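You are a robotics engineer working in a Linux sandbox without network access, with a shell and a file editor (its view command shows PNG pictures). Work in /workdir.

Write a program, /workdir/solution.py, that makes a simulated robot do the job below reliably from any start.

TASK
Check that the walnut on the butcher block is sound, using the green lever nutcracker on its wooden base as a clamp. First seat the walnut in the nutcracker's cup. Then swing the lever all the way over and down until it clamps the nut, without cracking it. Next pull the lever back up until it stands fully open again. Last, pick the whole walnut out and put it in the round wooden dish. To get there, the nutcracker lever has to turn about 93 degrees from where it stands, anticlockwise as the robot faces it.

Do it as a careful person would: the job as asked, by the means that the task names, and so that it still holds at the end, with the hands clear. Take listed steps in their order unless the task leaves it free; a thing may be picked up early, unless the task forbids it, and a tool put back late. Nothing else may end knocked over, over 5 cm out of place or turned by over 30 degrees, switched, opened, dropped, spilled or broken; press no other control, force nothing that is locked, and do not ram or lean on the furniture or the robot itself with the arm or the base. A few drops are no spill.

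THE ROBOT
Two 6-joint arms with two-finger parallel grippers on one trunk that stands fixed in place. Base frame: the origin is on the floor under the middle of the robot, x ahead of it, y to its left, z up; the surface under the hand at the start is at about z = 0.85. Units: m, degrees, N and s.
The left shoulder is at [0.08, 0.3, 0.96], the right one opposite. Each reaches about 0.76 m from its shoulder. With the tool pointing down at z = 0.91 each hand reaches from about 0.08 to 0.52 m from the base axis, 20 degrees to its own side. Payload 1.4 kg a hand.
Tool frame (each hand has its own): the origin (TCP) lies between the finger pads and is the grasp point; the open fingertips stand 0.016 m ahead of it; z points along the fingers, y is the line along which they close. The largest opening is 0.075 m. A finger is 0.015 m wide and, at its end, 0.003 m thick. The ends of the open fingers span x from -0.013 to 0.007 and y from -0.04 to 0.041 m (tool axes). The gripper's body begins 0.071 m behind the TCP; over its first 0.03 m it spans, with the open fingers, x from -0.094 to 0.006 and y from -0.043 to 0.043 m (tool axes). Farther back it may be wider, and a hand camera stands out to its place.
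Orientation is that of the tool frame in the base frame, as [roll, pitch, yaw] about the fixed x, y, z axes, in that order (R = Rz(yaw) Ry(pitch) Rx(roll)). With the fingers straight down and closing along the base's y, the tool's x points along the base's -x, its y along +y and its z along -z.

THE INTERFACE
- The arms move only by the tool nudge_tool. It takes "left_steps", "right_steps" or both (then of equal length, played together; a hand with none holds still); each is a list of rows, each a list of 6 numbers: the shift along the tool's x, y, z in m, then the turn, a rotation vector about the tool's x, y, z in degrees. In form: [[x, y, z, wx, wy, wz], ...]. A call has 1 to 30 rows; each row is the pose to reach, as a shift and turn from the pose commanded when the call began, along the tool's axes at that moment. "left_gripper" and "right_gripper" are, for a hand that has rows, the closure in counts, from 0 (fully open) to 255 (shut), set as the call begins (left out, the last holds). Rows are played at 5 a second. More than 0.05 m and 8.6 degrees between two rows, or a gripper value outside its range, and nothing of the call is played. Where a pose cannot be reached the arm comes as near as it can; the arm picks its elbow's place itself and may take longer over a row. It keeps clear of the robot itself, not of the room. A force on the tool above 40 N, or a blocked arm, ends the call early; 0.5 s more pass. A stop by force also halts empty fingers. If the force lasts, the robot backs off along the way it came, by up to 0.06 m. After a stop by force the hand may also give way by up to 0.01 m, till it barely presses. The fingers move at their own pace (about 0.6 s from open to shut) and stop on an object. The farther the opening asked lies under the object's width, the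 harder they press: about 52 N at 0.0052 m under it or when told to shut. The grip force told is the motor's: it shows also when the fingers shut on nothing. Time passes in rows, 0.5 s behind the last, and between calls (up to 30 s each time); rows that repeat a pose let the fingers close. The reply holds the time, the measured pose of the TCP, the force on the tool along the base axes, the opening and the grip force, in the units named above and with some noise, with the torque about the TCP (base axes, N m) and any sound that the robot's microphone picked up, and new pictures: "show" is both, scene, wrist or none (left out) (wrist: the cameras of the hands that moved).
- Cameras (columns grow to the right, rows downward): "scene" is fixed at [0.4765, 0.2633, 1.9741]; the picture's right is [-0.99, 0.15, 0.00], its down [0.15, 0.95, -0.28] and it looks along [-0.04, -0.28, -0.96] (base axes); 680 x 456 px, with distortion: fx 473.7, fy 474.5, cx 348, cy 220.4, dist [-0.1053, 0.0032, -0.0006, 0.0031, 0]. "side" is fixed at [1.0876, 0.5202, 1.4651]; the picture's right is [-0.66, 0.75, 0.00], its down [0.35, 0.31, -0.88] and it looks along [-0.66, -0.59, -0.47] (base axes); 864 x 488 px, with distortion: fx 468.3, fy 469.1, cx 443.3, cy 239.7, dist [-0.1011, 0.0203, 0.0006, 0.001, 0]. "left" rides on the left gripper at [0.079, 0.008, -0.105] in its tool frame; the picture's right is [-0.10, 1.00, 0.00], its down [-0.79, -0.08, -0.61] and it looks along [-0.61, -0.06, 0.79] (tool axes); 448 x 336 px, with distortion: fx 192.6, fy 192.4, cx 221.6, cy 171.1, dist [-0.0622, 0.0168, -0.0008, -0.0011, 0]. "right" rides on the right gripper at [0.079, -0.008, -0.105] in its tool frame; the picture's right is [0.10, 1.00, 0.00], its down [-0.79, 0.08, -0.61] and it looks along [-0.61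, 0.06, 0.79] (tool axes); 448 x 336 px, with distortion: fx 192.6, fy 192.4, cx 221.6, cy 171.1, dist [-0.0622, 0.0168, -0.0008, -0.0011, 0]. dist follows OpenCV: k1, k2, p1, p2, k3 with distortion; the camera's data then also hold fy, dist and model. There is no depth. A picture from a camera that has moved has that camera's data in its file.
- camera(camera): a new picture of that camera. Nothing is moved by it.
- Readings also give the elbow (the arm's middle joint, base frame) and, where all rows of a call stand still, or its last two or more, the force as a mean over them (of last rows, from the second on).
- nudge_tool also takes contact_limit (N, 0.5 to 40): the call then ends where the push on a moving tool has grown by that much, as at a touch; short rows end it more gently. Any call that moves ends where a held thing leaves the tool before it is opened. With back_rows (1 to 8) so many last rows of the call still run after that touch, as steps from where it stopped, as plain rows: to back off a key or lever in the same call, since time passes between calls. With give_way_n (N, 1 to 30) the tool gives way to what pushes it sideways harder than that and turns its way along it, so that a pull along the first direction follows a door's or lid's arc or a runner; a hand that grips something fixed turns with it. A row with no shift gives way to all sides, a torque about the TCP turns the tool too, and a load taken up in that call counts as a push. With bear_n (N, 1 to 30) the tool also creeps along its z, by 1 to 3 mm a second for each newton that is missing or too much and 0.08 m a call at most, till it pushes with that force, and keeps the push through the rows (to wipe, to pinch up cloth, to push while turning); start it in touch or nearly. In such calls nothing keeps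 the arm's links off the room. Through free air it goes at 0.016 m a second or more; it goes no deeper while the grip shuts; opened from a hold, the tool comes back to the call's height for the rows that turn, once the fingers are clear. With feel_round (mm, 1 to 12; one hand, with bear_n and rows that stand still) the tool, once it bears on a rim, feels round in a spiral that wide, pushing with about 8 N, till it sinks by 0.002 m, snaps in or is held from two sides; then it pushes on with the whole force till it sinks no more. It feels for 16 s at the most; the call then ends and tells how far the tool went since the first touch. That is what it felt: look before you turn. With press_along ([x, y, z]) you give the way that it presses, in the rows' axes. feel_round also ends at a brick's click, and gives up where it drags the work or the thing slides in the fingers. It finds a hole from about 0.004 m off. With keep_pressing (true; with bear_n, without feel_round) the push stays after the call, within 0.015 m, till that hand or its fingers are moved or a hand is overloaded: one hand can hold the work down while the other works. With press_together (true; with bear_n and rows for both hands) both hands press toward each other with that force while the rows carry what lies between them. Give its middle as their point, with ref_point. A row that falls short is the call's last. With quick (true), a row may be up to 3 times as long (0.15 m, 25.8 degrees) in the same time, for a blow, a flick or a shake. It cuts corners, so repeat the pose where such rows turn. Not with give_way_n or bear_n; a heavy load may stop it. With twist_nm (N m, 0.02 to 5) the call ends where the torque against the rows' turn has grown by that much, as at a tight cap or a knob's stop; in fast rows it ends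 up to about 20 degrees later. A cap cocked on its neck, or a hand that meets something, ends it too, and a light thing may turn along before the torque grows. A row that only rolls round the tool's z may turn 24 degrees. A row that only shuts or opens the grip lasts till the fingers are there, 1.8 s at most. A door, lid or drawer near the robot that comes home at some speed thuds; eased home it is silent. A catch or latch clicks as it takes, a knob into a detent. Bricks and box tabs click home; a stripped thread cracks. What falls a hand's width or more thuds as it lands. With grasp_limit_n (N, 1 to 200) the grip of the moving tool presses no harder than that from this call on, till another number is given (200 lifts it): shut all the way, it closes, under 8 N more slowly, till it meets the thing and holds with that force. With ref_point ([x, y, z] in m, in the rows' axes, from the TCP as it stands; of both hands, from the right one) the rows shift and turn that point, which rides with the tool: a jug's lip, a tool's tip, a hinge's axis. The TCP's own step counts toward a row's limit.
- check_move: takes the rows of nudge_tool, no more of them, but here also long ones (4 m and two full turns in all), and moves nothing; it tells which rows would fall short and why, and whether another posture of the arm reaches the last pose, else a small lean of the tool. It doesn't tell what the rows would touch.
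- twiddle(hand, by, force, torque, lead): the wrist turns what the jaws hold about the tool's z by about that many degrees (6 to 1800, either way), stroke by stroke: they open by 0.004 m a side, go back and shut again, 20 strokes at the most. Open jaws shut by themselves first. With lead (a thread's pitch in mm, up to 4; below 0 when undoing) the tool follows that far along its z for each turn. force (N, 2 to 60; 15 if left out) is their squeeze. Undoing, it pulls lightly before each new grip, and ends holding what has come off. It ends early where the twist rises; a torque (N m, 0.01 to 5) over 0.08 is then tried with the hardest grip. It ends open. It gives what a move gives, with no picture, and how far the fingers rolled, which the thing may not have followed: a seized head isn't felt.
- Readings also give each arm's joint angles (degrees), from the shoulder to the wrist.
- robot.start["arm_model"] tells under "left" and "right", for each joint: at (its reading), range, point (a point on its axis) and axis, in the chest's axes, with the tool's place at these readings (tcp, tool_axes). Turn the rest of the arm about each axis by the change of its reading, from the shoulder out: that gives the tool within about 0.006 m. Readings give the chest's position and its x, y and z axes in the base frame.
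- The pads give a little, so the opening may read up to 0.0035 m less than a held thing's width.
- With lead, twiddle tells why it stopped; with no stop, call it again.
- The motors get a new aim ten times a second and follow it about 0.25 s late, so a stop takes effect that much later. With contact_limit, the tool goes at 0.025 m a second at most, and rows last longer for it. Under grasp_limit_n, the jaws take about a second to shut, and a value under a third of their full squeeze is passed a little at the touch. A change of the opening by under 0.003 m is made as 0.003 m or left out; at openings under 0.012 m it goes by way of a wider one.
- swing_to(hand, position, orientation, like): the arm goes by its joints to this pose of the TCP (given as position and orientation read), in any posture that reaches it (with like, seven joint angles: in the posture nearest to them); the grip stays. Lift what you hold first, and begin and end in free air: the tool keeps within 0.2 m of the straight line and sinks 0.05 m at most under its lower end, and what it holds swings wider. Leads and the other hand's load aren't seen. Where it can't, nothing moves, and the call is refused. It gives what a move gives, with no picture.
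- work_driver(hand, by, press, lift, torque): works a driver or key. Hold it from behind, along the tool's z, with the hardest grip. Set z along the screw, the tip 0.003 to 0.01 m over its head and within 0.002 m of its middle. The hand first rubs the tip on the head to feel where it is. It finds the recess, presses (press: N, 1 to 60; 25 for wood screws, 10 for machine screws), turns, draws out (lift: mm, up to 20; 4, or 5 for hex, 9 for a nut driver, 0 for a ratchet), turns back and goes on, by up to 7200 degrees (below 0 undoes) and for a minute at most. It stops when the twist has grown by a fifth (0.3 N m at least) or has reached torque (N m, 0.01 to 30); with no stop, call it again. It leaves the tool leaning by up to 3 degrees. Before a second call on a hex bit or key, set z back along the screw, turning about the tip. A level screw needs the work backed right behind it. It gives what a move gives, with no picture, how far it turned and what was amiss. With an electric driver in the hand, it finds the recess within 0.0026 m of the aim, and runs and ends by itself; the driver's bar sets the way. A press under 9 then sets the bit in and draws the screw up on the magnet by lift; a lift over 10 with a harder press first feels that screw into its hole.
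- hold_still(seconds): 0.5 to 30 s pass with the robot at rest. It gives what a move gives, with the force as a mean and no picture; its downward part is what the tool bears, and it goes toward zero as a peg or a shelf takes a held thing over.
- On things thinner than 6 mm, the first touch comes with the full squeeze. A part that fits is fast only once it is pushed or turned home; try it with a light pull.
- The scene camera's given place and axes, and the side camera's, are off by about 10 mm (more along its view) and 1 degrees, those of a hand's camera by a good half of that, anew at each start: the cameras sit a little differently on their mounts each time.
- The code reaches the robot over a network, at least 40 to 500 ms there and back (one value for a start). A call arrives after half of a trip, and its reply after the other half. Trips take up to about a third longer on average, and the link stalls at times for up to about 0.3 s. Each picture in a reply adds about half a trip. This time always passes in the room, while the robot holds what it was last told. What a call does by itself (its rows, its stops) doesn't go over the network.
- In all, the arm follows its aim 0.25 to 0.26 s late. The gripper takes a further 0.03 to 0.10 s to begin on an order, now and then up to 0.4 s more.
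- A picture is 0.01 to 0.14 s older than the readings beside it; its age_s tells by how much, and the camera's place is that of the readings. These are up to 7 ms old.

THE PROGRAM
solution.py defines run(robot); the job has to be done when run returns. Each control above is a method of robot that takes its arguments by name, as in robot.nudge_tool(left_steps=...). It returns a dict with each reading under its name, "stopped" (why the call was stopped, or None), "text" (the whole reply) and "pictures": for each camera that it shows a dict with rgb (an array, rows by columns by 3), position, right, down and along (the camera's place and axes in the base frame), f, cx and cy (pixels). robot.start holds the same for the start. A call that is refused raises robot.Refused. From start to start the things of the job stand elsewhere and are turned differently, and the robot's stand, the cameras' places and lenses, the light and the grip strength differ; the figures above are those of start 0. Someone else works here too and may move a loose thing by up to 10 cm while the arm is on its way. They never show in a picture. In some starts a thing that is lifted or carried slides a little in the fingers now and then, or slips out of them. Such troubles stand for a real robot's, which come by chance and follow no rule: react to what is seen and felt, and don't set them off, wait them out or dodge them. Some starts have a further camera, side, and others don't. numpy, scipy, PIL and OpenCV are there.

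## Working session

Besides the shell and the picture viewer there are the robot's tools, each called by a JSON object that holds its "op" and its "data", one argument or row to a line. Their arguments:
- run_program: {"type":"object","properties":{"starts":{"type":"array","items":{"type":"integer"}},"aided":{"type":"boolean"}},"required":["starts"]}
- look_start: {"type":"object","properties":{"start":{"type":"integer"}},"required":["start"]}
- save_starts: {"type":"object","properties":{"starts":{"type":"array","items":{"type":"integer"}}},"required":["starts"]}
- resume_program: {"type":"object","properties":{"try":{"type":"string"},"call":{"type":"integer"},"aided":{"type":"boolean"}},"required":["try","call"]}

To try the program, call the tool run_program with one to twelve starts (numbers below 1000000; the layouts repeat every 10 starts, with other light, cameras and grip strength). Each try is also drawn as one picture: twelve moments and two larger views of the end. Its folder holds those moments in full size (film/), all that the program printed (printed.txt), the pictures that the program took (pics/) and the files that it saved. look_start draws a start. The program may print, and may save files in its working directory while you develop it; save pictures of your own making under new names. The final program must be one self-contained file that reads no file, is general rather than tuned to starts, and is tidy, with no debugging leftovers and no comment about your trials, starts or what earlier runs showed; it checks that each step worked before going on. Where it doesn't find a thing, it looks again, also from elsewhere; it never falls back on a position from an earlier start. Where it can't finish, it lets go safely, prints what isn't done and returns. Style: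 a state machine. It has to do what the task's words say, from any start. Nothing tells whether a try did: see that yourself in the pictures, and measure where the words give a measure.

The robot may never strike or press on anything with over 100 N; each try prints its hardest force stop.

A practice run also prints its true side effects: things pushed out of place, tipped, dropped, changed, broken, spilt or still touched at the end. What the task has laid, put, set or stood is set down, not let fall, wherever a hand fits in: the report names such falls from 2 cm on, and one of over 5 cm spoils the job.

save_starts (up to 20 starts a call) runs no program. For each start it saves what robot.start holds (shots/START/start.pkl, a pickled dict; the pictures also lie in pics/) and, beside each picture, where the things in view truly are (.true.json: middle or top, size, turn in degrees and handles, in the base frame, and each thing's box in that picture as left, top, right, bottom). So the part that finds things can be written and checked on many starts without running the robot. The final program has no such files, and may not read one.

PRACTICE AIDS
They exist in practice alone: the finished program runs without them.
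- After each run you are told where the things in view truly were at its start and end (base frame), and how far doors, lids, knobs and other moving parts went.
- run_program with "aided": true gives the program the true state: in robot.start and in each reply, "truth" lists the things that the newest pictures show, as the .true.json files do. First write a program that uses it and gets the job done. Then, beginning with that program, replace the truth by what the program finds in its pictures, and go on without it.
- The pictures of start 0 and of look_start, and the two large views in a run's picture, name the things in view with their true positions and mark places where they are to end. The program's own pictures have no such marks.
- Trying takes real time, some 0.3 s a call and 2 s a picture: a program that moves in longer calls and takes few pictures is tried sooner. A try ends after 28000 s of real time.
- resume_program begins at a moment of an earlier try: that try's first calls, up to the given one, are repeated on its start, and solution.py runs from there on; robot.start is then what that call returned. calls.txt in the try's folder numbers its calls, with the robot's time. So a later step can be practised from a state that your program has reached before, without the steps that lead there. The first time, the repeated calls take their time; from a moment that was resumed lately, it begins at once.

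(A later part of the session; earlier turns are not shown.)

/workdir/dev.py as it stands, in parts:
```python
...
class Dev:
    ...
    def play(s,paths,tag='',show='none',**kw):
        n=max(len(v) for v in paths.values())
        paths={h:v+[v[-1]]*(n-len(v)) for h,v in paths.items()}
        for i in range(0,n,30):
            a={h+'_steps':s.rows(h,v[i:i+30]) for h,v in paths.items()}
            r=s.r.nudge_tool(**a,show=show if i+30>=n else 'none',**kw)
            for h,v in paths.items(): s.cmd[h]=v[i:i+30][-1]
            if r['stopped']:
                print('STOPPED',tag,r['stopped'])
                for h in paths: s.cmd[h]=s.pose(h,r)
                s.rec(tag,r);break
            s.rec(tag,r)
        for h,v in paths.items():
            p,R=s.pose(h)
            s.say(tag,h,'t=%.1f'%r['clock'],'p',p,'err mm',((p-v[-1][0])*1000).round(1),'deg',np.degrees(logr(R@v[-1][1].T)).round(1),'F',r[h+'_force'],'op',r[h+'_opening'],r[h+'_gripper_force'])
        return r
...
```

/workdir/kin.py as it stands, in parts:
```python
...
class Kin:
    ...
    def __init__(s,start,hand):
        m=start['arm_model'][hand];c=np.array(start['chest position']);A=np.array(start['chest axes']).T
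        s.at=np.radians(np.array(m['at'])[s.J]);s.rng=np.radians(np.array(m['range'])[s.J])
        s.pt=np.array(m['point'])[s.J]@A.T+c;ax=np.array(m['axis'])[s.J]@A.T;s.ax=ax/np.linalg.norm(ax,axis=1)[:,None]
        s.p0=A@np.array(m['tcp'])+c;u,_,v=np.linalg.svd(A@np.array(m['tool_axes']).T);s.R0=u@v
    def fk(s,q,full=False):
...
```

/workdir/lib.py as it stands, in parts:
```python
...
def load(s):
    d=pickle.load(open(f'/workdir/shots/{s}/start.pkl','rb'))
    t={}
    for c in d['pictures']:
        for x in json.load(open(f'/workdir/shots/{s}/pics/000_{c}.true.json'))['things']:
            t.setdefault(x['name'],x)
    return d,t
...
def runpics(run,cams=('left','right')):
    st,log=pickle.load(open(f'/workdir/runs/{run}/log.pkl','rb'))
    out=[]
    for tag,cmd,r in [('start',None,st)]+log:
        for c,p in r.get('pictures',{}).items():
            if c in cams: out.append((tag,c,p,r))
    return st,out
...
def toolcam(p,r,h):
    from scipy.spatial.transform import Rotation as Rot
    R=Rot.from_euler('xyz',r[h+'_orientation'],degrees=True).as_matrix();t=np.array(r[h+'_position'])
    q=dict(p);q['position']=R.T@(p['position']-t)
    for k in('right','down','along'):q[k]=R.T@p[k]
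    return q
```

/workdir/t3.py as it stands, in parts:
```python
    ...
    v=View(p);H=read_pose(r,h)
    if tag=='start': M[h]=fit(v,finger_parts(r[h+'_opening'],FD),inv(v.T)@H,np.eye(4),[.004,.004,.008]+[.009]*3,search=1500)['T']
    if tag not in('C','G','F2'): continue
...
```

View /workdir/v/a.png

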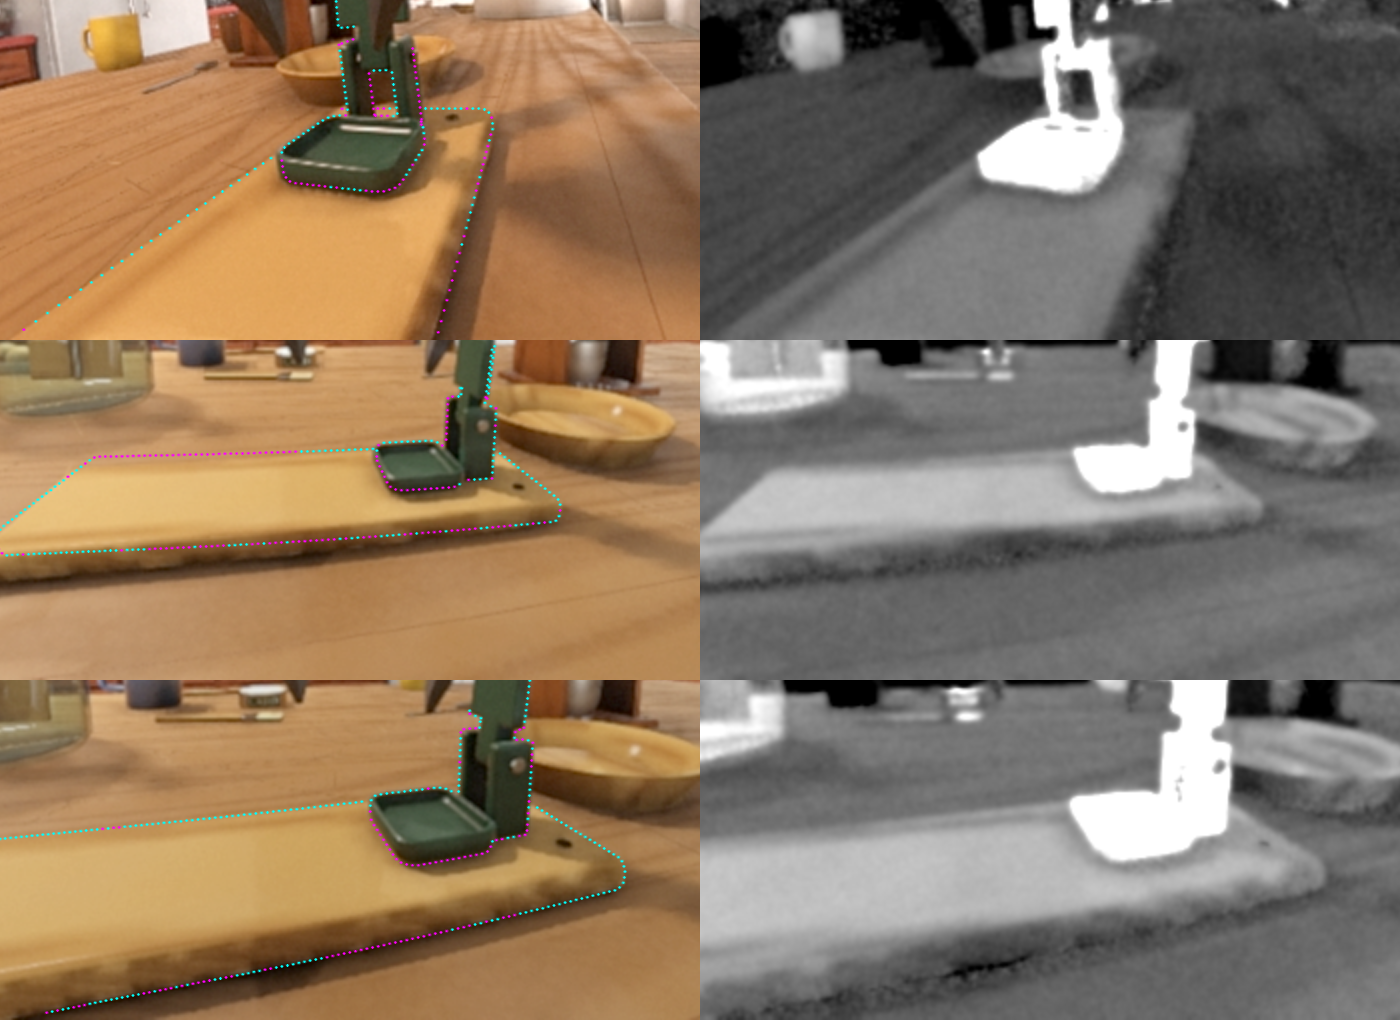

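```bash
cd /workdir; mkdir -p src; cat > src/a_base.py <<'EOF'
"""Check a walnut in a lever nutcracker, then put it in the wooden dish.

The fixed cameras give rough places. Each hand then corrects its own pose by fitting the
outlines of its fingers and of the nutcracker in its own pictures, and a small planner picks
grips and paths that keep clear of the standing lever. The job itself is the state machine Job.
"""
import itertools

import cv2
import numpy as np
from scipy.spatial.transform import Rotation

# Sizes in m, angles in degrees. The nutcracker's frame has its origin on the table under the
# cup's middle and its x along the board, away from the hinge.
TABLE = 0.85
BOARD_X, BOARD_Y, BOARD_TOP = (-0.08, 0.24), (-0.05, 0.05), 0.0167
CUP_X, CUP_Y, CUP_FLOOR, CUP_RIM = (-0.0252, 0.0252), (-0.0267, 0.0267), 0.021, 0.030
HINGE = (-0.038, 0.0, 0.055)
LEVER_OPEN, LEVER_ON_NUT = 95.0, 2.0
HANDLE, HANDLE_SLANT, HANDLE_RADIUS = (0.228, 0.0, 0.028), 7.0, 0.012
DISH_RADIUS, DISH_RIM, DISH_FLOOR_RADIUS, DISH_FLOOR = 0.085, 0.032, 0.058, 0.008
NUT_RADIUS = 0.0145
MAX_OPENING = 0.075
UP = np.array([0.0, 0.0, 1.0])


class Setback(Exception):
    """A step did not work; the job goes on from a fresh look at the table."""


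# ---------------------------------------------------------------- geometry

def ramp(x, zero, one):
    return np.clip((x - zero) / (one - zero), 0, 1)


def turn(vector):
    return Rotation.from_rotvec(vector).as_matrix()


def turn_vector(matrix):
    return Rotation.from_matrix(matrix).as_rotvec()


def about(axis, degrees):
    return Rotation.from_euler(axis, degrees, degrees=True).as_matrix()


def pose(position=(0, 0, 0), rotation=np.eye(3)):
    result = np.eye(4)
    result[:3, :3], result[:3, 3] = rotation, position
    return result


def inverse(frame):
    return pose(-frame[:3, :3].T @ frame[:3, 3], frame[:3, :3].T)


def apply(frame, points):
    return np.asarray(points) @ frame[:3, :3].T + frame[:3, 3]


def shifted(frame, shift):
    return pose(frame[:3, 3] + shift, frame[:3, :3])


def displaced(frame, change):
    """The frame shifted by change[:3] and turned about its own origin by change[3:]."""
    return pose(frame[:3, 3] + change[:3], turn(change[3:]) @ frame[:3, :3])


def difference(to, start):
    """The change that displaces start to to."""
    return np.r_[to[:3, 3] - start[:3, 3], turn_vector(to[:3, :3] @ start[:3, :3].T)]


def between(start, to, step, degrees=6.0):
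    """Evenly spaced poses after start, up to and including to."""
    change = difference(to, start)
    count = max(1, int(np.ceil(max(np.linalg.norm(change[:3]) / step,
                                   np.degrees(np.linalg.norm(change[3:])) / degrees))))
    return [displaced(start, change * k / count) for k in range(1, count + 1)]


def pointing(heading, tilt):
    """Tool axes for fingers that close level and lean from straight down toward heading."""
    return about("z", heading) @ about("y", -tilt) @ np.diag([-1.0, 1.0, -1.0])


def lever_frame(angle):
    return pose(HINGE, about("y", -angle))


# ---------------------------------------------------------------- shapes, as convex parts

def box(xs, ys, zs):
    return np.array(list(itertools.product(xs, ys, zs)), float)


def rounded_box(xs, ys, zs, corner, edge):
    levels = [(zs[0], edge), (zs[0] + 0.3 * edge, 0.3 * edge), (zs[0] + edge, 0),
              (zs[1] - edge, 0), (zs[1] - 0.3 * edge, 0.3 * edge), (zs[1], edge)]
    centres = [(xs[1] - corner, ys[1] - corner), (xs[0] + corner, ys[1] - corner),
               (xs[0] + corner, ys[0] + corner), (xs[1] - corner, ys[0] + corner)]
    return np.array([(x + (corner - inset) * np.cos(a), y + (corner - inset) * np.sin(a), z)
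                     for z, inset in levels for k, (x, y) in enumerate(centres)
                     for a in np.radians(90 * k + np.arange(0, 91, 30))])


def rod(start, end, radius):
    along = np.subtract(end, start)
    across = np.cross(along, (0, 1, 0)) / np.linalg.norm(along)
    angles = np.arange(12) * np.pi / 6
    ring = radius * (np.outer(np.cos(angles), across) + np.outer(np.sin(angles), (0, 1, 0)))
    return np.vstack([ring + start, ring + end])


POSTS = ((-0.0486, -0.0274), (-0.0165, 0.0165), (BOARD_TOP, 0.066))
LEVER_BAR = ((-0.005, 0.147), (-0.0075, 0.0075), (-0.0057, 0.0057))
LEVER_JAW = ((0.0186, 0.0575), (-0.019, 0.019), (-0.0057, 0.001))
LEVER_CRANK = ((0.144, 0, 0), (0.184, 0, 0.0307), 0.0056)
LEVER_HANDLE = ((0.187, 0, 0.023), (0.269, 0, 0.033), HANDLE_RADIUS)


def lever_parts(angle):
    frame = lever_frame(angle)
    return [("green", apply(frame, box(*LEVER_BAR))), ("green", apply(frame, box(*LEVER_JAW))),
            ("green", apply(frame, rod(*LEVER_CRANK))), ("cover", apply(frame, rod(*LEVER_HANDLE)))]


def base_parts():
    return [("board", rounded_box(BOARD_X, BOARD_Y, (0, BOARD_TOP), 0.0056, 0.0055)),
            ("green", rounded_box(CUP_X, CUP_Y, (0.016, CUP_RIM), 0.009, 0.0033))] + [
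        ("green", box(POSTS[0], (side * 0.011, side * POSTS[1][1]), POSTS[2])) for side in (-1, 1)]


def finger_parts(opening):
    """The two fingers in the tool's frame; sections are z, front x, back x, inner y, outer y."""
    sections = [(0.016, 0.0059, -0.0057, 0.0, 0.0029), (-0.0131, 0.0067, -0.0343, 0.0014, 0.0077),
                (-0.055, 0.007, -0.06, 0.0014, 0.0249)]
    parts = [("cover", box((-0.094, 0.012), (-0.08, 0.08), (-0.085, -0.047)))]
    for side in (-1, 1):
        rings = [[(x, side * (opening / 2 + y), z) for x, y in
                  ((front, inner), (front, outer), (back, inner), (back, inner + 0.002))]
                 for z, front, back, inner, outer in sections]
        parts += [("finger", np.array(a + b)) for a, b in zip(rings, rings[1:])]
    return parts


def ball(centre, radius):
    points = box(*[(-1, 0.001, 1)] * 3)
    return centre + radius * points / np.maximum(np.linalg.norm(points, axis=1, keepdims=True), 1)


def hand_balls(opening):
    """Rows of x, y, z, radius in the tool's frame that cover the hand and its camera.

    The fingertips have a negative radius, since they are meant to come close to things."""
    balls = [(x, y, -0.085, 0.015) for x in (-0.008, -0.044, -0.08) for y in (-0.03, 0, 0.03)]
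    balls += [(-0.044, 0, z, 0.031) for z in (-0.11, -0.14, -0.17)]
    balls += [(0.082, 0, -0.11, 0.018), (0.05, 0, -0.115, 0.008), (0.02, 0, -0.12, 0.008)]
    for back in np.arange(0, 0.081, 0.008):
        far = np.interp(back, (0, 0.05, 0.068), (-0.007, -0.056, -0.094))
        thick = np.interp(back, (0, 0.03, 0.075), (0.003, 0.008, 0.028))
        radius = np.interp(back, (0, 0.016), (-0.008, 0.001))
        balls += [(x, side * (opening / 2 + y), 0.016 - back, radius) for side in (-1, 1)
                  for x in np.linspace(0.006, far, 3 + int(back / 0.012)) for y in (0, thick)]
    return np.array(balls)


EOF
cat > src/b_view.py <<'EOF'
# ---------------------------------------------------------------- pictures and outline fitting

class View:
    """A picture, its camera model and colour maps. from_world maps the room to the camera."""

    def __init__(self, picture):
        axes = np.array([picture["right"], picture["down"], picture["along"]], float).T
        self.from_world = inverse(pose(picture["position"], turn(turn_vector(axes))))
        self.focal = np.array([picture["f"], picture.get("fy", picture["f"])], float)
        self.centre = np.array([picture["cx"], picture["cy"]], float)
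        self.dist = np.array(picture.get("dist", np.zeros(5)), float)
        self.rgb = cv2.GaussianBlur(np.asarray(picture["rgb"], np.float32), (0, 0), 0.7)
        self.log = np.log(self.rgb + 8)
        r, g, b = np.moveaxis(cv2.GaussianBlur(self.rgb, (0, 0), 0.6), -1, 0)
        self.hue = np.degrees(np.arctan2(3 ** 0.5 * (g - b), 2 * r - g - b))
        self.wood = ramp((r - b) / (r + b + 10), 0.2, 0.35) * ramp(self.hue, 8, 15) * ramp(self.hue, 60, 50)
        self.grey = ramp((r - b) / (r + 10), 0.45, 0.2) * ramp(g, 200, 160)
        green_red = self.log[..., 1] - self.log[..., 0]
        lit_wood = (self.wood > 0.9) & (r > 70)
        of_wood = np.median(green_red[lit_wood]) if lit_wood.sum() > 500 else -0.45
        self.green = (ramp(green_red - of_wood, 0.18, 0.5) * ramp(g, 190, 130)
                      * (0.5 + 0.5 * ramp(self.log[..., 1] - self.log[..., 2], 0, 0.15)))
        self.covers = []

    def pixels(self, points):
        """Pixel places of points given in the camera's frame."""
        depth = np.maximum(points[..., 2], 1e-3)
        x, y = points[..., 0] / depth, points[..., 1] / depth
        k1, k2, p1, p2, k3 = self.dist
        r2 = np.minimum(x * x + y * y, 2.7 * (192 / self.focal[0]) ** 0.7)
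        gain = 1 + r2 * (k1 + r2 * (k2 + r2 * k3))
        return np.stack([x * gain + 2 * p1 * x * y + p2 * (r2 + 2 * x * x),
                         y * gain + p1 * (r2 + 2 * y * y) + 2 * p2 * x * y], -1) * self.focal + self.centre

    def project(self, points):
        return self.pixels(apply(self.from_world, points))

    def shows(self, pixels):
        return np.all((pixels > 3) & (pixels < np.array(self.hue.shape[::-1]) - 4), axis=-1)

    @staticmethod
    def sample(image, pixels):
        flat = np.clip(pixels, -10, 5000).reshape(-1, 2).astype(np.float32)
        grid = np.vstack([flat, np.zeros((256 - len(flat) % 256, 2), np.float32)]).reshape(-1, 256, 2)
        values = cv2.remap(image, grid, None, cv2.INTER_LINEAR, borderMode=cv2.BORDER_REPLICATE)
        return values.reshape((-1,) + image.shape[2:])[:len(flat)].reshape(pixels.shape[:-1] + image.shape[2:])

    def flat(self, points):
        """Pixel places without the lens's distortion, where straight edges stay straight."""
        return points[..., :2] / np.maximum(points[..., 2:], 0.01) * self.focal[0]

    def hull(self, vertices):
        """Corner indices, outward edge normals and edge offsets of a convex part's outline."""
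        corners = self.flat(vertices).astype(np.float32)
        order = cv2.convexHull(corners, returnPoints=False)[:, 0]
        corners = corners[order]
        edges = np.roll(corners, -1, 0) - corners
        normals = np.c_[edges[:, 1], -edges[:, 0]] / (np.linalg.norm(edges, axis=1, keepdims=True) + 1e-9)
        normals *= np.sign(((corners - corners.mean(0)) * normals).sum())
        return order, normals, (corners * normals).sum(1)

    def uncovered(self, points, margin=3):
        """Which points, given in the camera's frame, lie clear of all that covers the view."""
        flat, clear = self.flat(points), np.ones(points.shape[:-1], bool)
        for vertices in self.covers:
            if (vertices[:, 2] > 0.02).all():
                _, normals, offsets = self.hull(vertices)
                clear &= (flat @ normals.T - offsets).max(-1) > margin
        return clear

    def outline(self, parts, to_camera, spacing):
        """Points on the visible outline of the parts, with their pixels, normals and kinds."""
        placed = [(kind, own, apply(to_camera, own)) for kind, own in parts]
        placed = [(kind, own, seen, self.hull(seen)) for kind, own, seen in placed if (seen[:, 2] > 0.02).sum() > 2]
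        found = [(np.zeros((0, 3)), np.zeros((0, 2)), np.zeros((0, 2)), np.zeros(0, str))]
        for kind, own, seen, (order, normals, _) in placed:
            if kind == "cover":
                continue
            following = np.roll(order, -1)
            lengths = np.linalg.norm(self.flat(seen[following]) - self.flat(seen[order]), axis=1)
            ends = np.r_[0, np.cumsum(np.clip(lengths, 1e-6, 600))]
            at = np.arange(spacing / 2, ends[-1], spacing)
            edge = np.searchsorted(ends, at) - 1
            a, b, normal = order[edge], following[edge], normals[edge]
            part = (at - ends[edge]) / np.diff(ends)[edge]
            near, far = np.maximum(seen[a, 2], 0.04), np.maximum(seen[b, 2], 0.04)
            points = own[a] + (own[b] - own[a]) * (part * near / (part * near + (1 - part) * far))[:, None]
            there = apply(to_camera, points)
            pixels = self.pixels(there)
            keep = (there[:, 2] > 0.03) & self.shows(pixels) & self.uncovered(there)
            for other_kind, other, _, (_, other_normals, offsets) in placed:
                if other is not own and other_kind != "board":
                    outside = ((self.flat(there) + 2.5 * normal) @ other_normals.T - offsets).max(1)
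                    keep &= outside > (0 if other_kind == kind else 3)
            along = self.pixels(there + 1e-4 * np.c_[-normal[:, 1], normal[:, 0], 0 * at]) - pixels
            along /= np.linalg.norm(along, axis=1, keepdims=True) + 1e-12
            found.append((points[keep], pixels[keep], np.c_[along[:, 1], -along[:, 0]][keep],
                          np.full(keep.sum(), kind)))
        return [np.concatenate(column) for column in zip(*found)]

    def contrast(self, kinds, inner, outer):
        """From 0 to 1: how well pixel pairs match the two sides of each kind of outline."""
        result = np.zeros(inner.shape[:-1], np.float32)
        for kind in set(kinds):
            chosen = kinds == kind
            a, b = inner[chosen], outer[chosen]
            if kind == "green":
                match = self.sample(self.green, a) - self.sample(self.green, b)
            elif kind == "board":
                match = (ramp(self.sample(self.hue, a) - self.sample(self.hue, b), 0.5, 4)
                         * self.sample(self.wood, a) * self.sample(self.wood, b))
            else:
                red_in, red_out = self.sample(self.log, a)[..., 0], self.sample(self.log, b)[..., 0]
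                match = np.maximum(ramp(red_out - red_in, 0.15, 0.6) * ramp(red_in, 5.0, 4.6),
                                   (self.sample(self.grey, a) - self.sample(self.grey, b)) * self.sample(self.wood, b))
            result[chosen] = np.clip(match, 0, 1)
        return result

    def nearest_edges(self, pixels, normals, kinds, reach):
        """For each outline point, the offset along its normal of the best edge, and its match."""
        offsets = np.arange(-reach - 1, reach + 1.01, 0.5)
        normal = normals[:, None]
        line = pixels[:, None] + normal * offsets[:, None]
        inner, outer = line - 0.75 * normal, line + 0.75 * normal
        slope = np.where((kinds == "board")[:, None],
                         np.maximum(self.sample(self.hue, inner) - self.sample(self.hue, outer), 0),
                         np.linalg.norm(self.sample(self.rgb, inner) - self.sample(self.rgb, outer), axis=-1))
        match = self.contrast(kinds, line - 2 * normal, line + 2 * normal)
        peak = np.zeros(slope.shape, bool)
        peak[:, 1:-1] = (slope[:, 1:-1] >= slope[:, 2:]) & (slope[:, 1:-1] > slope[:, :-2])
        score = peak * match * np.sqrt(slope) * np.exp(-0.5 * (offsets / (reach + 1)) ** 2)
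        row, best = np.arange(len(score)), np.clip(score.argmax(1), 1, len(offsets) - 2)
        before, top, after = slope[row, best - 1], slope[row, best], slope[row, best + 1]
        fine = np.clip(0.25 * (after - before) / (2 * top - before - after + 1e-6), -0.25, 0.25)
        return offsets[best] + fine, match[row, best] * (score[row, best] > 0)


def fit_outline(view, parts, placement, prior):
    """Find the change, of covariance prior, for which placement(change) lays the parts on the picture.

    Returns the change, its covariance, and the number and share of outline points that fit."""
    size, stiffness = len(prior), np.linalg.inv(prior)

    def pixels_and_slopes(change, points):
        pixels = view.pixels(apply(placement(change), points))
        return pixels, np.stack([view.pixels(apply(placement(change + 1e-5 * unit), points)) - pixels
                                 for unit in np.eye(size)], -1) / 1e-5

    def trust(points, kinds):
        """The board's lower edges often lie in shade."""
        return np.where(kinds == "board", np.where(points[:, 2] < BOARD_TOP / 2, 0.1, 0.5), 1.0)

    change = np.zeros(size)
    draws = np.random.default_rng(0).standard_normal((2000, size)) @ np.linalg.cholesky(prior).T
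    draws[0] = 0
    for scale, width in ((1.2, 6), (0.4, 4), (0.15, 3)):
        points, _, normals, kinds = view.outline(parts, placement(change), 6)
        if len(points) < 8:
            return np.zeros(size), prior, 0, 0.0
        pixels, slopes = pixels_and_slopes(change, points)
        tried = pixels[:, None] + np.einsum("nik,ck->nci", slopes, scale * draws)
        match = view.contrast(kinds, tried - 0.6 * width * normals[:, None], tried + width * normals[:, None])
        changes = change + scale * draws
        score = trust(points, kinds) @ (match * view.shows(tried)) - 0.5 * ((changes @ stiffness) * changes).sum(1)
        change = changes[score.argmax()]
    for reach in (6, 5, 4, 3, 2, 2):
        points, pixels, normals, kinds = view.outline(parts, placement(change), 3)
        if len(points) < 8:
            return np.zeros(size), prior, 0, 0.0
        offsets, match = view.nearest_edges(pixels, normals, kinds, reach)
        edges = pixels + normals * offsets[:, None]
        for _ in range(3):
            pixels, slopes = pixels_and_slopes(change, points)
            rows, miss = np.einsum("ni,nik->nk", normals, slopes), ((edges - pixels) * normals).sum(1)
            weight = 0.5 * match * trust(points, kinds) / (1 + (miss / (0.4 * reach)) ** 2) ** 2
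            information = rows.T @ (rows * weight[:, None]) + stiffness
            change = change + np.linalg.solve(information, rows.T @ (weight * miss) - stiffness @ change)
    fits = (match > 0.3) & (np.abs(miss) < 1.3)
    return change, np.linalg.inv(information), int(fits.sum()), np.average(fits, weights=trust(points, kinds))


def spread(shift, degrees):
    """Covariance of a change of pose, from the standard deviations of its parts."""
    return np.diag(np.r_[np.broadcast_to(shift, 3), np.radians(np.broadcast_to(degrees, 3))] ** 2)


EOF
cat > src/d_arm.py <<'EOF'
# ---------------------------------------------------------------- the room and the arms

def box_distance(points, xs, ys, zs):
    low, high = np.array([xs, ys, zs]).T
    beyond = np.maximum(low - points, points - high)
    return np.linalg.norm(np.maximum(beyond, 0), axis=-1) + np.minimum(beyond.max(-1), 0)


def rod_distance(points, start, end, radius):
    along = np.subtract(end, start)
    part = np.clip((points - start) @ along / (along @ along), 0, 1)
    return np.linalg.norm(points - start - part[..., None] * along, axis=-1) - radius


class Room:
    """What is believed about the table: the nutcracker's frame, its lever, the dish and the nut."""

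    def __init__(self):
        self.cracker = self.dish = self.nut = None
        self.lever = LEVER_OPEN

    def cracker_parts(self):
        return base_parts() + lever_parts(self.lever)

    def on_cracker(self, points):
        return apply(inverse(self.cracker), points)

    def floor(self, points):
        """Height of the surface on which a nut would lie at these places."""
        x, y, _ = np.moveaxis(self.on_cracker(points), -1, 0)
        height = np.where((x > BOARD_X[0]) & (x < BOARD_X[1]) & (abs(y) < BOARD_Y[1]), BOARD_TOP, 0.0)
        height = np.where((abs(x) < CUP_X[1]) & (abs(y) < CUP_Y[1]), CUP_FLOOR, height)
        return TABLE + np.where(self.from_dish(points) < DISH_RADIUS, DISH_FLOOR, height)

    def from_dish(self, points):
        if self.dish is None:
            return np.full(np.shape(points)[:-1], 1.0)
        return np.linalg.norm(np.asarray(points)[..., :2] - self.dish[:2], axis=-1)

    def in_cup(self, point):
        return np.abs(self.on_cracker(point)[:2]).max() < 0.016

    def resting(self, point):
        """The middle of a nut that lies at this place."""
        return np.r_[point[:2], self.floor(point) + NUT_RADIUS]

    def gap(self, balls, with_lever=True):
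        """The least distance of the balls from the table, the nutcracker and the dish."""
        points = self.on_cracker(balls[..., :3])
        profile = np.stack([self.from_dish(balls[..., :3]), points[..., 2]], -1)
        gaps = [points[..., 2], box_distance(points, BOARD_X, BOARD_Y, (-1, BOARD_TOP)),
                box_distance(points, CUP_X, CUP_Y, (-1, CUP_RIM)), box_distance(points, *POSTS),
                rod_distance(profile, (0, DISH_FLOOR), (DISH_FLOOR_RADIUS, DISH_FLOOR), 0),
                rod_distance(profile, (DISH_FLOOR_RADIUS, DISH_FLOOR), (DISH_RADIUS, DISH_RIM), 0.002)]
        if with_lever:
            points = apply(inverse(lever_frame(self.lever)), points)
            gaps += [box_distance(points, *LEVER_BAR), box_distance(points, *LEVER_JAW),
                     rod_distance(points, *LEVER_CRANK), rod_distance(points, *LEVER_HANDLE)]
        return (np.minimum.reduce(gaps) - balls[..., 3]).min(-1)


class Kinematics:
    """One arm's joints, for whole lists of poses at a time."""

    def __init__(self, start, side):
        model = start["arm_model"][side]
        chest = pose(start["chest position"], np.array(start["chest axes"], float).T)
        used = np.linalg.norm(model["axis"], axis=1) > 0.5
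        self.rest, self.limits = np.radians(model["at"])[used], np.radians(model["range"])[used]
        self.points = apply(chest, model["point"])[used]
        axes = (np.array(model["axis"]) @ chest[:3, :3].T)[used]
        self.axes = axes / np.linalg.norm(axes, axis=1, keepdims=True)
        self.tool = chest @ pose(model["tcp"], turn(turn_vector(np.array(model["tool_axes"]).T)))

    def forward(self, angles):
        """Tool poses, and each joint's point and axis."""
        frames = np.tile(np.eye(4), (len(angles), 1, 1))
        points, axes = [], []
        for point, axis, change in zip(self.points, self.axes, (angles - self.rest).T):
            points.append(frames[:, :3, :3] @ point + frames[:, :3, 3])
            axes.append(frames[:, :3, :3] @ axis)
            step = np.tile(np.eye(4), (len(angles), 1, 1))
            step[:, :3, :3] = turn(np.outer(change, axis))
            step[:, :3, 3] = point - step[:, :3, :3] @ point
            frames = frames @ step
        return frames @ self.tool, np.stack(points, 1), np.stack(axes, 1)

    def solve(self, poses):
        """For each pose: degrees left to the nearest joint limit (below 0 if out of reach),
        the elbow's bend, and balls that cover the wrist and the forearm."""
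        angles = np.tile(self.rest, (len(poses), 1))
        for _ in range(30):
            tools, points, axes = self.forward(angles)
            miss = np.c_[poses[:, :3, 3] - tools[:, :3, 3],
                         0.2 * turn_vector(poses[:, :3, :3] @ tools[:, :3, :3].transpose(0, 2, 1))]
            if np.abs(miss).max() < 2e-4:
                break
            slopes = np.concatenate([np.cross(axes, tools[:, None, :3, 3] - points), 0.2 * axes], -1)
            step = np.linalg.solve(slopes @ slopes.transpose(0, 2, 1) + 1e-4 * np.eye(6), slopes @ miss[..., None])[..., 0]
            angles = np.clip(angles + step / np.maximum(1, np.abs(step).max(1, keepdims=True) / 0.4), *self.limits.T)
        spare = np.degrees(np.minimum(angles - self.limits[:, 0], self.limits[:, 1] - angles).min(1))
        motor = axes[:, 4] * np.sign(self.axes[4, 0])
        balls = [(points[:, 4] + out * motor, 0.032) for out in (0, 0.035)]
        balls += [(points[:, 3] + part * (points[:, 2] - points[:, 3]), 0.045) for part in np.linspace(0, 1, 6)]
        balls = np.stack([np.c_[centre, np.full(len(poses), radius)] for centre, radius in balls], 1)
        return np.where(np.abs(miss).max(1) < 1e-3, spare, -1), np.degrees(angles[:, 2]), balls


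class Arm:
    """One arm. Its methods take true poses; error is the true pose less the one that is read."""

    def __init__(self, robot, side, room):
        self.robot, self.side, self.room = robot, side, room
        self.sign = 1 if side == "left" else -1
        self.kinematics = Kinematics(robot.start, side)
        self.reply = robot.start
        self.command, self.command_known = self.read(), True
        self.error, self.doubt = np.zeros(6), spread(0.015, 3.5)
        self.mount = None
        self.held = None
        self.parked = False

    def read(self):
        return pose(self.reply[self.side + "_position"], about("xyz", self.reply[self.side + "_orientation"]))

    def where(self):
        return displaced(self.read(), self.error)

    @property
    def opening(self):
        return self.reply[self.side + "_opening"]

    def holds_nut(self):
        return 0.02 < self.opening < 0.042 and self.reply[self.side + "_gripper_force"] > 3

    # -- moving

    def play(self, commands, **options):
        """Send the motors through these poses."""
        self.parked = False
        for first in range(0, len(commands), 30):
            part, before = commands[first:first + 30], self.read()
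            steps = [inverse(self.command) @ command for command in part]
            rows = [np.r_[step[:3, 3], np.degrees(turn_vector(step[:3, :3]))].tolist() for step in steps]
            self.reply = self.robot.nudge_tool(**{self.side + "_steps": rows}, show="none", **options)
            moved = difference(self.read(), before)
            far, turned = np.linalg.norm(moved[:3]), np.linalg.norm(moved[3:])
            self.doubt = self.doubt + spread(0.0003 + 0.05 * far + 0.006 * turned, 0.1 + 3 * far + 0.8 * turned)
            if self.reply["stopped"]:
                self.command, self.command_known = self.read(), False
                raise Setback(f"the {self.side} arm was stopped: {self.reply['stopped']}")
            self.command = part[-1]
        if self.held is not None and not self.holds_nut():
            raise Setback("the walnut slipped out of the fingers")

    def follow(self, poses, step=0.02):
        """Move along straight lines through these true poses."""
        corners = [self.command] + [displaced(target, -self.error) for target in poses]
        self.play([row for a, b in zip(corners, corners[1:]) for row in between(a, b, step)])
        if not self.command_known:
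            self.command, self.command_known = self.read(), True

    def settle(self, target, tolerance=0.0012, tries=6):
        """Bring the tool onto a pose nearby, leading the command as far as the joints' friction asks."""
        aim = displaced(target, -self.error)
        for _ in range(tries):
            miss = difference(aim, self.read())
            if np.linalg.norm(miss[:3]) < tolerance and np.linalg.norm(miss[3:]) < 0.03:
                break
            lead = difference(displaced(self.command, miss), aim)
            lead /= max(1, np.linalg.norm(lead[:3]) / 0.016, np.linalg.norm(lead[3:]) / 0.06)
            rows = between(self.command, displaced(aim, lead), 0.008, 3)
            self.play(rows + rows[-1:])
        return np.linalg.norm(aim[:3, 3] - self.read()[:3, 3])

    def set_fingers(self, opening, force=200):
        closure = int(round(255 * (1 - opening / MAX_OPENING)))
        self.play([self.command] * (3 if opening else 6), **{self.side + "_gripper": closure, "grasp_limit_n": force})

    # -- planning

    def survey(self, poses, opening, with_lever=True):
        """For each true pose: degrees left to a joint limit, the elbow's bend, and the gap to the room."""
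        poses = np.array(poses)
        spare, elbow, arm = self.kinematics.solve(np.array([displaced(p, -self.error) for p in poses]))
        arm[..., :3] += self.error[:3]
        own = hand_balls(opening)
        if self.held is not None:
            own = np.vstack([own, np.r_[self.held, NUT_RADIUS - 0.004]])
        hand = np.tile(own, (len(poses), 1, 1))
        hand[..., :3] = own[:, :3] @ poses[:, :3, :3].transpose(0, 2, 1) + poses[:, None, :3, 3]
        return spare, elbow, self.room.gap(np.concatenate([hand, arm], 1), with_lever)

    def best_grip(self, centre, hold, opening):
        """The best pose that has the tool's point hold at centre, and its worth (below 0: none fits)."""
        reach = centre - self.kinematics.points[0]
        straight = np.degrees(np.arctan2(reach[1], reach[0]))
        aside, tilt = box(range(-70, 71, 5), range(20, 61, 3), [0])[:, :2].T
        poses = [pose(centre - axes @ hold, axes) for axes in map(pointing, straight + aside, tilt)]
        held, self.held = self.held, None
        spare, elbow, gap = self.survey(poses, opening)
        self.held = held
        wide = self.survey_upper(poses, opening)
        worth = (np.minimum(wide, 0.02) * 1000 + 0.25 * np.minimum(elbow, 50) + 0.2 * np.minimum(spare, 20)
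                 - 0.1 * tilt - 0.03 * np.abs(aside))
        worth[(spare < 3) | (elbow < 22) | (gap < 0.004)] = -1
        return poses[worth.argmax()], worth.max()

    def survey_upper(self, poses, opening):
        poses = np.array(poses)
        own = hand_balls(opening)
        own = own[own[:, 3] > 0]
        hand = np.tile(own, (len(poses), 1, 1))
        hand[..., :3] = own[:, :3] @ poses[:, :3, :3].transpose(0, 2, 1) + poses[:, None, :3, 3]
        return self.room.gap(hand)

    def travel(self, target, step=0.025):
        """Go to a pose by the shortest of a set of detours that keeps clear of the room."""
        start = self.where()
        detours = [np.array(d) for d in itertools.product((0, -0.04, -0.08, -0.13), (0, 0.05, -0.05), (0, 0.025, 0.06))]
        routes = [[start, shifted(start, a), shifted(target, b), target] for a in detours for b in detours]
        routes.sort(key=lambda route: np.linalg.norm(np.diff([p[:3, 3] for p in route], axis=0), axis=1).sum())
        _, _, end_gaps = self.survey([start, target], self.opening)
        known = {}

        def slack(a, b):
            key = a.tobytes() + b.tobytes()
            if key not in known:
                poses = np.array(between(a, b, 0.015, 8))
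                spare, _, gap = self.survey(poses, self.opening)
                away = [np.linalg.norm(poses[:, :3, 3] - end[:3, 3], axis=1) for end in (start, target)]
                wanted = np.minimum(0.02, np.minimum(*[g - 0.003 + 0.15 * d for g, d in zip(end_gaps, away)]))
                known[key] = min((gap - wanted).min(), 0.02 * spare.min())
            return known[key]

        for route in routes:
            if slack(*route[:2]) >= 0 and slack(*route[2:]) >= 0 and slack(*route[1:3]) >= 0:
                return self.follow(route[1:], step)
        raise Setback(f"the {self.side} arm has no free way")

    def park_pose(self, out=0.40):
        return pose((0.26, self.sign * out, TABLE + 0.15), pointing(self.sign * 20, 20))

    def park(self):
        if not self.parked:
            self.travel(self.park_pose(), 0.035)
            self.parked = True

    # -- seeing

    def picture(self):
        return self.robot.camera(camera=self.side)["pictures"][self.side]

    def calibrate_mount(self):
        """Find from the fingers' outline how the camera truly sits on the hand."""
        view = View(self.picture())
        given = inverse(inverse(self.read()) @ inverse(view.from_world))
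        change, _, count, share = fit_outline(view, finger_parts(self.opening),
                                              lambda c: pose(c[:3], turn(c[3:])) @ given,
                                              spread((0.004, 0.004, 0.008), 0.5))
        self.mount = pose(change[:3], turn(change[3:])) @ given
        return count > 60 and share > 0.75

    def look(self):
        """Take a picture, and correct the hand's pose by the nutcracker in it if that shows."""
        view, read = View(self.picture()), self.read()
        view.covers = [apply(self.mount, vertices) for _, vertices in finger_parts(self.opening)]
        hand_covers = list(view.covers)
        if self.held is not None:
            view.covers.append(apply(self.mount, ball(self.held, 0.024)))
        elif self.room.nut is not None:
            view.covers.append(apply(self.mount @ inverse(self.where()), ball(self.room.nut, 0.024)))
        change, doubt, count, share = fit_outline(
            view, self.room.cracker_parts(),
            lambda c: self.mount @ inverse(displaced(read, self.error + c)) @ self.room.cracker, self.doubt)
        view.located = count > 25 and share > 0.5
        if view.located:
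            self.error, self.doubt = self.error + change, doubt + spread(0.0006, 0.25)
        view.from_world, view.covers = self.mount @ inverse(self.where()), hand_covers
        view.fit = count, share
        return view


EOF
cat > build.sh <<'EOF'
cd /workdir; cat src/*.py > main.py
EOF
sh build.sh; cat > t7.py <<'EOF'
from lib import runpics
import main as m, numpy as np, time
np.set_printoptions(precision=1,suppress=True,linewidth=170);U=np.r_[[1000]*3,[57.3]*3]
class Fake:
    def camera(s,camera): return {'pictures':{camera:s.p}}
for run,cy in [('003_start4',-.03),('003_start11',-.13)]:
  st,P=runpics(run);rb=Fake();rb.start=st;room=m.Room();room.cracker=m.pose((.54,cy,.85),m.about('z',90))
  for hand in('left','right'):
    a=m.Arm(rb,hand,room);prev=None
    for tag,h,p,r in P:
        if h!=hand or tag in('J',): continue
        before=a.read();a.reply=r;rb.p=p
        if tag=='start': print(a.calibrate_mount());continue
        mv=m.difference(a.read(),before);far,tu=np.linalg.norm(mv[:3]),np.linalg.norm(mv[3:]);a.doubt=a.doubt+m.spread(0.0003 + 0.05 * far + 0.006 * tu, 0.1 + 3 * far + 0.8 * tu)
        t=time.time();v=a.look();print('  %-8s'%tag,a.error*U,np.sqrt(np.diag(a.doubt))*U,v.fit[0],'%.2f %.2fs'%(v.fit[1],time.time()-t))
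  for hand in('left','right'):
    a=m.Arm(rb,hand,room);t=time.time()
    for nm,c,hold in(('cup',(.54,cy,.8855),(.002,0,.0125)),('board',(.54,cy+.09,.881),(-.001,0,.009)),('nut',(.59,.3,.8645),(-.001,0,.009)),('dish',(.62,-.34,.8725),(-.001,0,.009))):
        T,w=a.best_grip(np.array(c),np.array(hold),.055);z=T[:3,2]
        print(hand,nm,'head %.0f tilt %.0f worth %.1f'%(np.degrees(np.arctan2(z[1],z[0])),np.degrees(np.arccos(-z[2])),w),'gap',a.survey_upper([T],.055)*1000,a.survey([T],.055)[1],'%.1fs'%(time.time()-t))
EOF
python3 t7.py
```

```text
True
  nut0.11  [ 0.9  2.8  6.2  0.8 -1.5 -0.5] [6.3 4.9 7.  1.  1.1 1.3] 129 0.70 0.15s
  nut0.07  [ 0.2  2.2  7.1  1.  -1.5 -0.3] [5.8 3.9 5.4 0.8 1.  1.1] 95 0.56 0.13s
  nut0.04  [-0.2  1.7  6.5  1.1 -1.8 -0.3] [5.3 3.3 4.4 0.6 0.9 1. ] 80 0.53 0.13s
  A        [ 1.5  6.6  4.   0.9 -1.9 -0.2] [3.4 5.3 5.1 0.9 1.1 0.9] 101 0.63 0.15s
  E        [-2.9 -0.5  2.5  0.7 -2.4  0.1] [2.1 3.7 2.4 0.8 0.6 0.8] 162 0.75 0.18s
  B        [-1.6 -2.1  2.1  0.6 -2.3  0.3] [1.4 1.9 1.3 0.7 0.5 0.7] 136 0.62 0.17s
  C        [-1.  -1.6  2.4  0.4 -2.4  0.3] [1.2 1.6 1.  0.6 0.5 0.7] 136 0.62 0.16s
True
  K        [-0.8  3.2  9.4  1.7 -3.4  0.4] [ 9.1  4.3 10.8  0.8  1.6  1.1] 64 0.50 0.12s
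  F        [-5.   9.8  4.1  2.8 -2.8  0.3] [2.9 2.7 3.3 0.5 1.  0.8] 117 0.70 0.14s
  F2       [-6.6  9.   3.9  2.9 -2.   0.3] [1.9 2.6 1.3 0.4 0.6 0.7] 187 0.65 0.19s
  G        [-6.4  8.5  4.7  2.8 -1.9  0.6] [1.1 1.5 0.9 0.4 0.5 0.5] 232 0.71 0.16s
  H        [-6.5  8.4  5.3  2.8 -1.9  0.8] [1.1 1.3 0.9 0.3 0.4 0.5] 223 0.62 0.20s
  I        [-7.6  8.3 11.9  2.3 -2.1  0.8] [2.5 1.1 1.8 0.3 0.7 0.5] 195 0.64 0.19s
left cup head -75 tilt 41 worth 22.5 gap [11.3] [51.5] 0.2s
left board head -27 tilt 23 worth 33.0 gap [18.8] [51.7] 0.4s
left nut head 0 tilt 20 worth 34.1 gap [19.6] [50.6] 0.6s
left dish head -119 tilt 20 worth -1.0 gap [27.6] [11.6] 0.8s
right cup head -41 tilt 20 worth -1.0 gap [-10.2] [26.3] 0.2s
right board head 37 tilt 38 worth 28.8 gap [16.1] [55.7] 0.4s
right nut head -21 tilt 20 worth -1.0 gap [19.6] [24.9] 0.6s
right dish head -4 tilt 29 worth 33.6 gap [26.] [55.5] 0.8s
True
  nut0.11  [-0.9 -1.8  7.8 -2.7 -3.9  0.3] [2.4 1.9 3.3 0.6 0.5 0.5] 221 0.89 0.18s
  nut0.07  [-0.6 -1.6  8.2 -2.8 -3.8  0.2] [2.  1.6 2.3 0.4 0.4 0.4] 187 0.80 0.17s
  nut0.04  [-0.5 -1.6  7.6 -2.9 -3.9  0.2] [1.8 1.7 2.  0.4 0.5 0.4] 171 0.80 0.15s
  A        [-0.1 -3.4  5.9 -3.1 -3.7  0.3] [4.1 3.7 4.9 0.7 0.9 0.7] 96 0.95 0.09s
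  E        [-4.2 -2.2  8.8 -3.1 -2.7  0.3] [1.6 3.  1.7 0.6 0.5 0.5] 196 0.86 0.13s
  B        [-6.1 -2.3  9.6 -3.1 -2.7  0.3] [1.3 1.8 1.2 0.6 0.4 0.6] 172 0.81 0.16s
  C        [-5.6 -2.9  9.8 -3.2 -2.7  0.3] [1.1 1.4 0.9 0.5 0.4 0.6] 162 0.77 0.15s
True
  K        [-2.9  0.4 -8.6  1.2  3.1 -2.1] [5.1 2.2 8.1 0.7 1.3 0.9] 111 0.67 0.13s
  F        [ 0.4 -9.6 -7.9  0.3  3.9 -1.8] [2.4 2.4 3.6 0.6 1.1 0.8] 121 0.79 0.12s
  F2       [  4.8 -11.3 -12.5  -1.7   4.2  -1.2] [1.5 1.8 1.5 0.4 0.7 0.6] 257 0.90 0.19s
  G        [  3.7  -9.6 -13.9  -1.5   4.   -0.8] [1.  1.  1.  0.4 0.5 0.5] 279 0.92 0.20s
  H        [  3.7  -9.8 -13.9  -1.5   4.1  -0.7] [1.  0.9 0.9 0.4 0.5 0.5] 219 0.77 0.19s
  I        [  3.   -2.8 -17.2  -0.2   4.7  -0.2] [1.5 0.9 1.8 0.3 0.6 0.5] 287 0.81 0.21s
left cup head -62 tilt 50 worth 20.0 gap [9.1] [52.8] 0.2s
left board head -35 tilt 35 worth 29.7 gap [16.7] [54.5] 0.4s
left nut head 0 tilt 20 worth 34.1 gap [19.6] [50.6] 0.6s
left dish head -119 tilt 20 worth -1.0 gap [27.6] [11.1] 0.8s
right cup head -50 tilt 59 worth 16.3 gap [7.8] [63.8] 0.2s
right board head 28 tilt 26 worth 32.2 gap [18.3] [54.6] 0.3s
right nut head -21 tilt 20 worth -1.0 gap [19.6] [24.9] 0.5s
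right dish head -4 tilt 29 worth 33.6 gap [26.] [55.6] 0.7s
```

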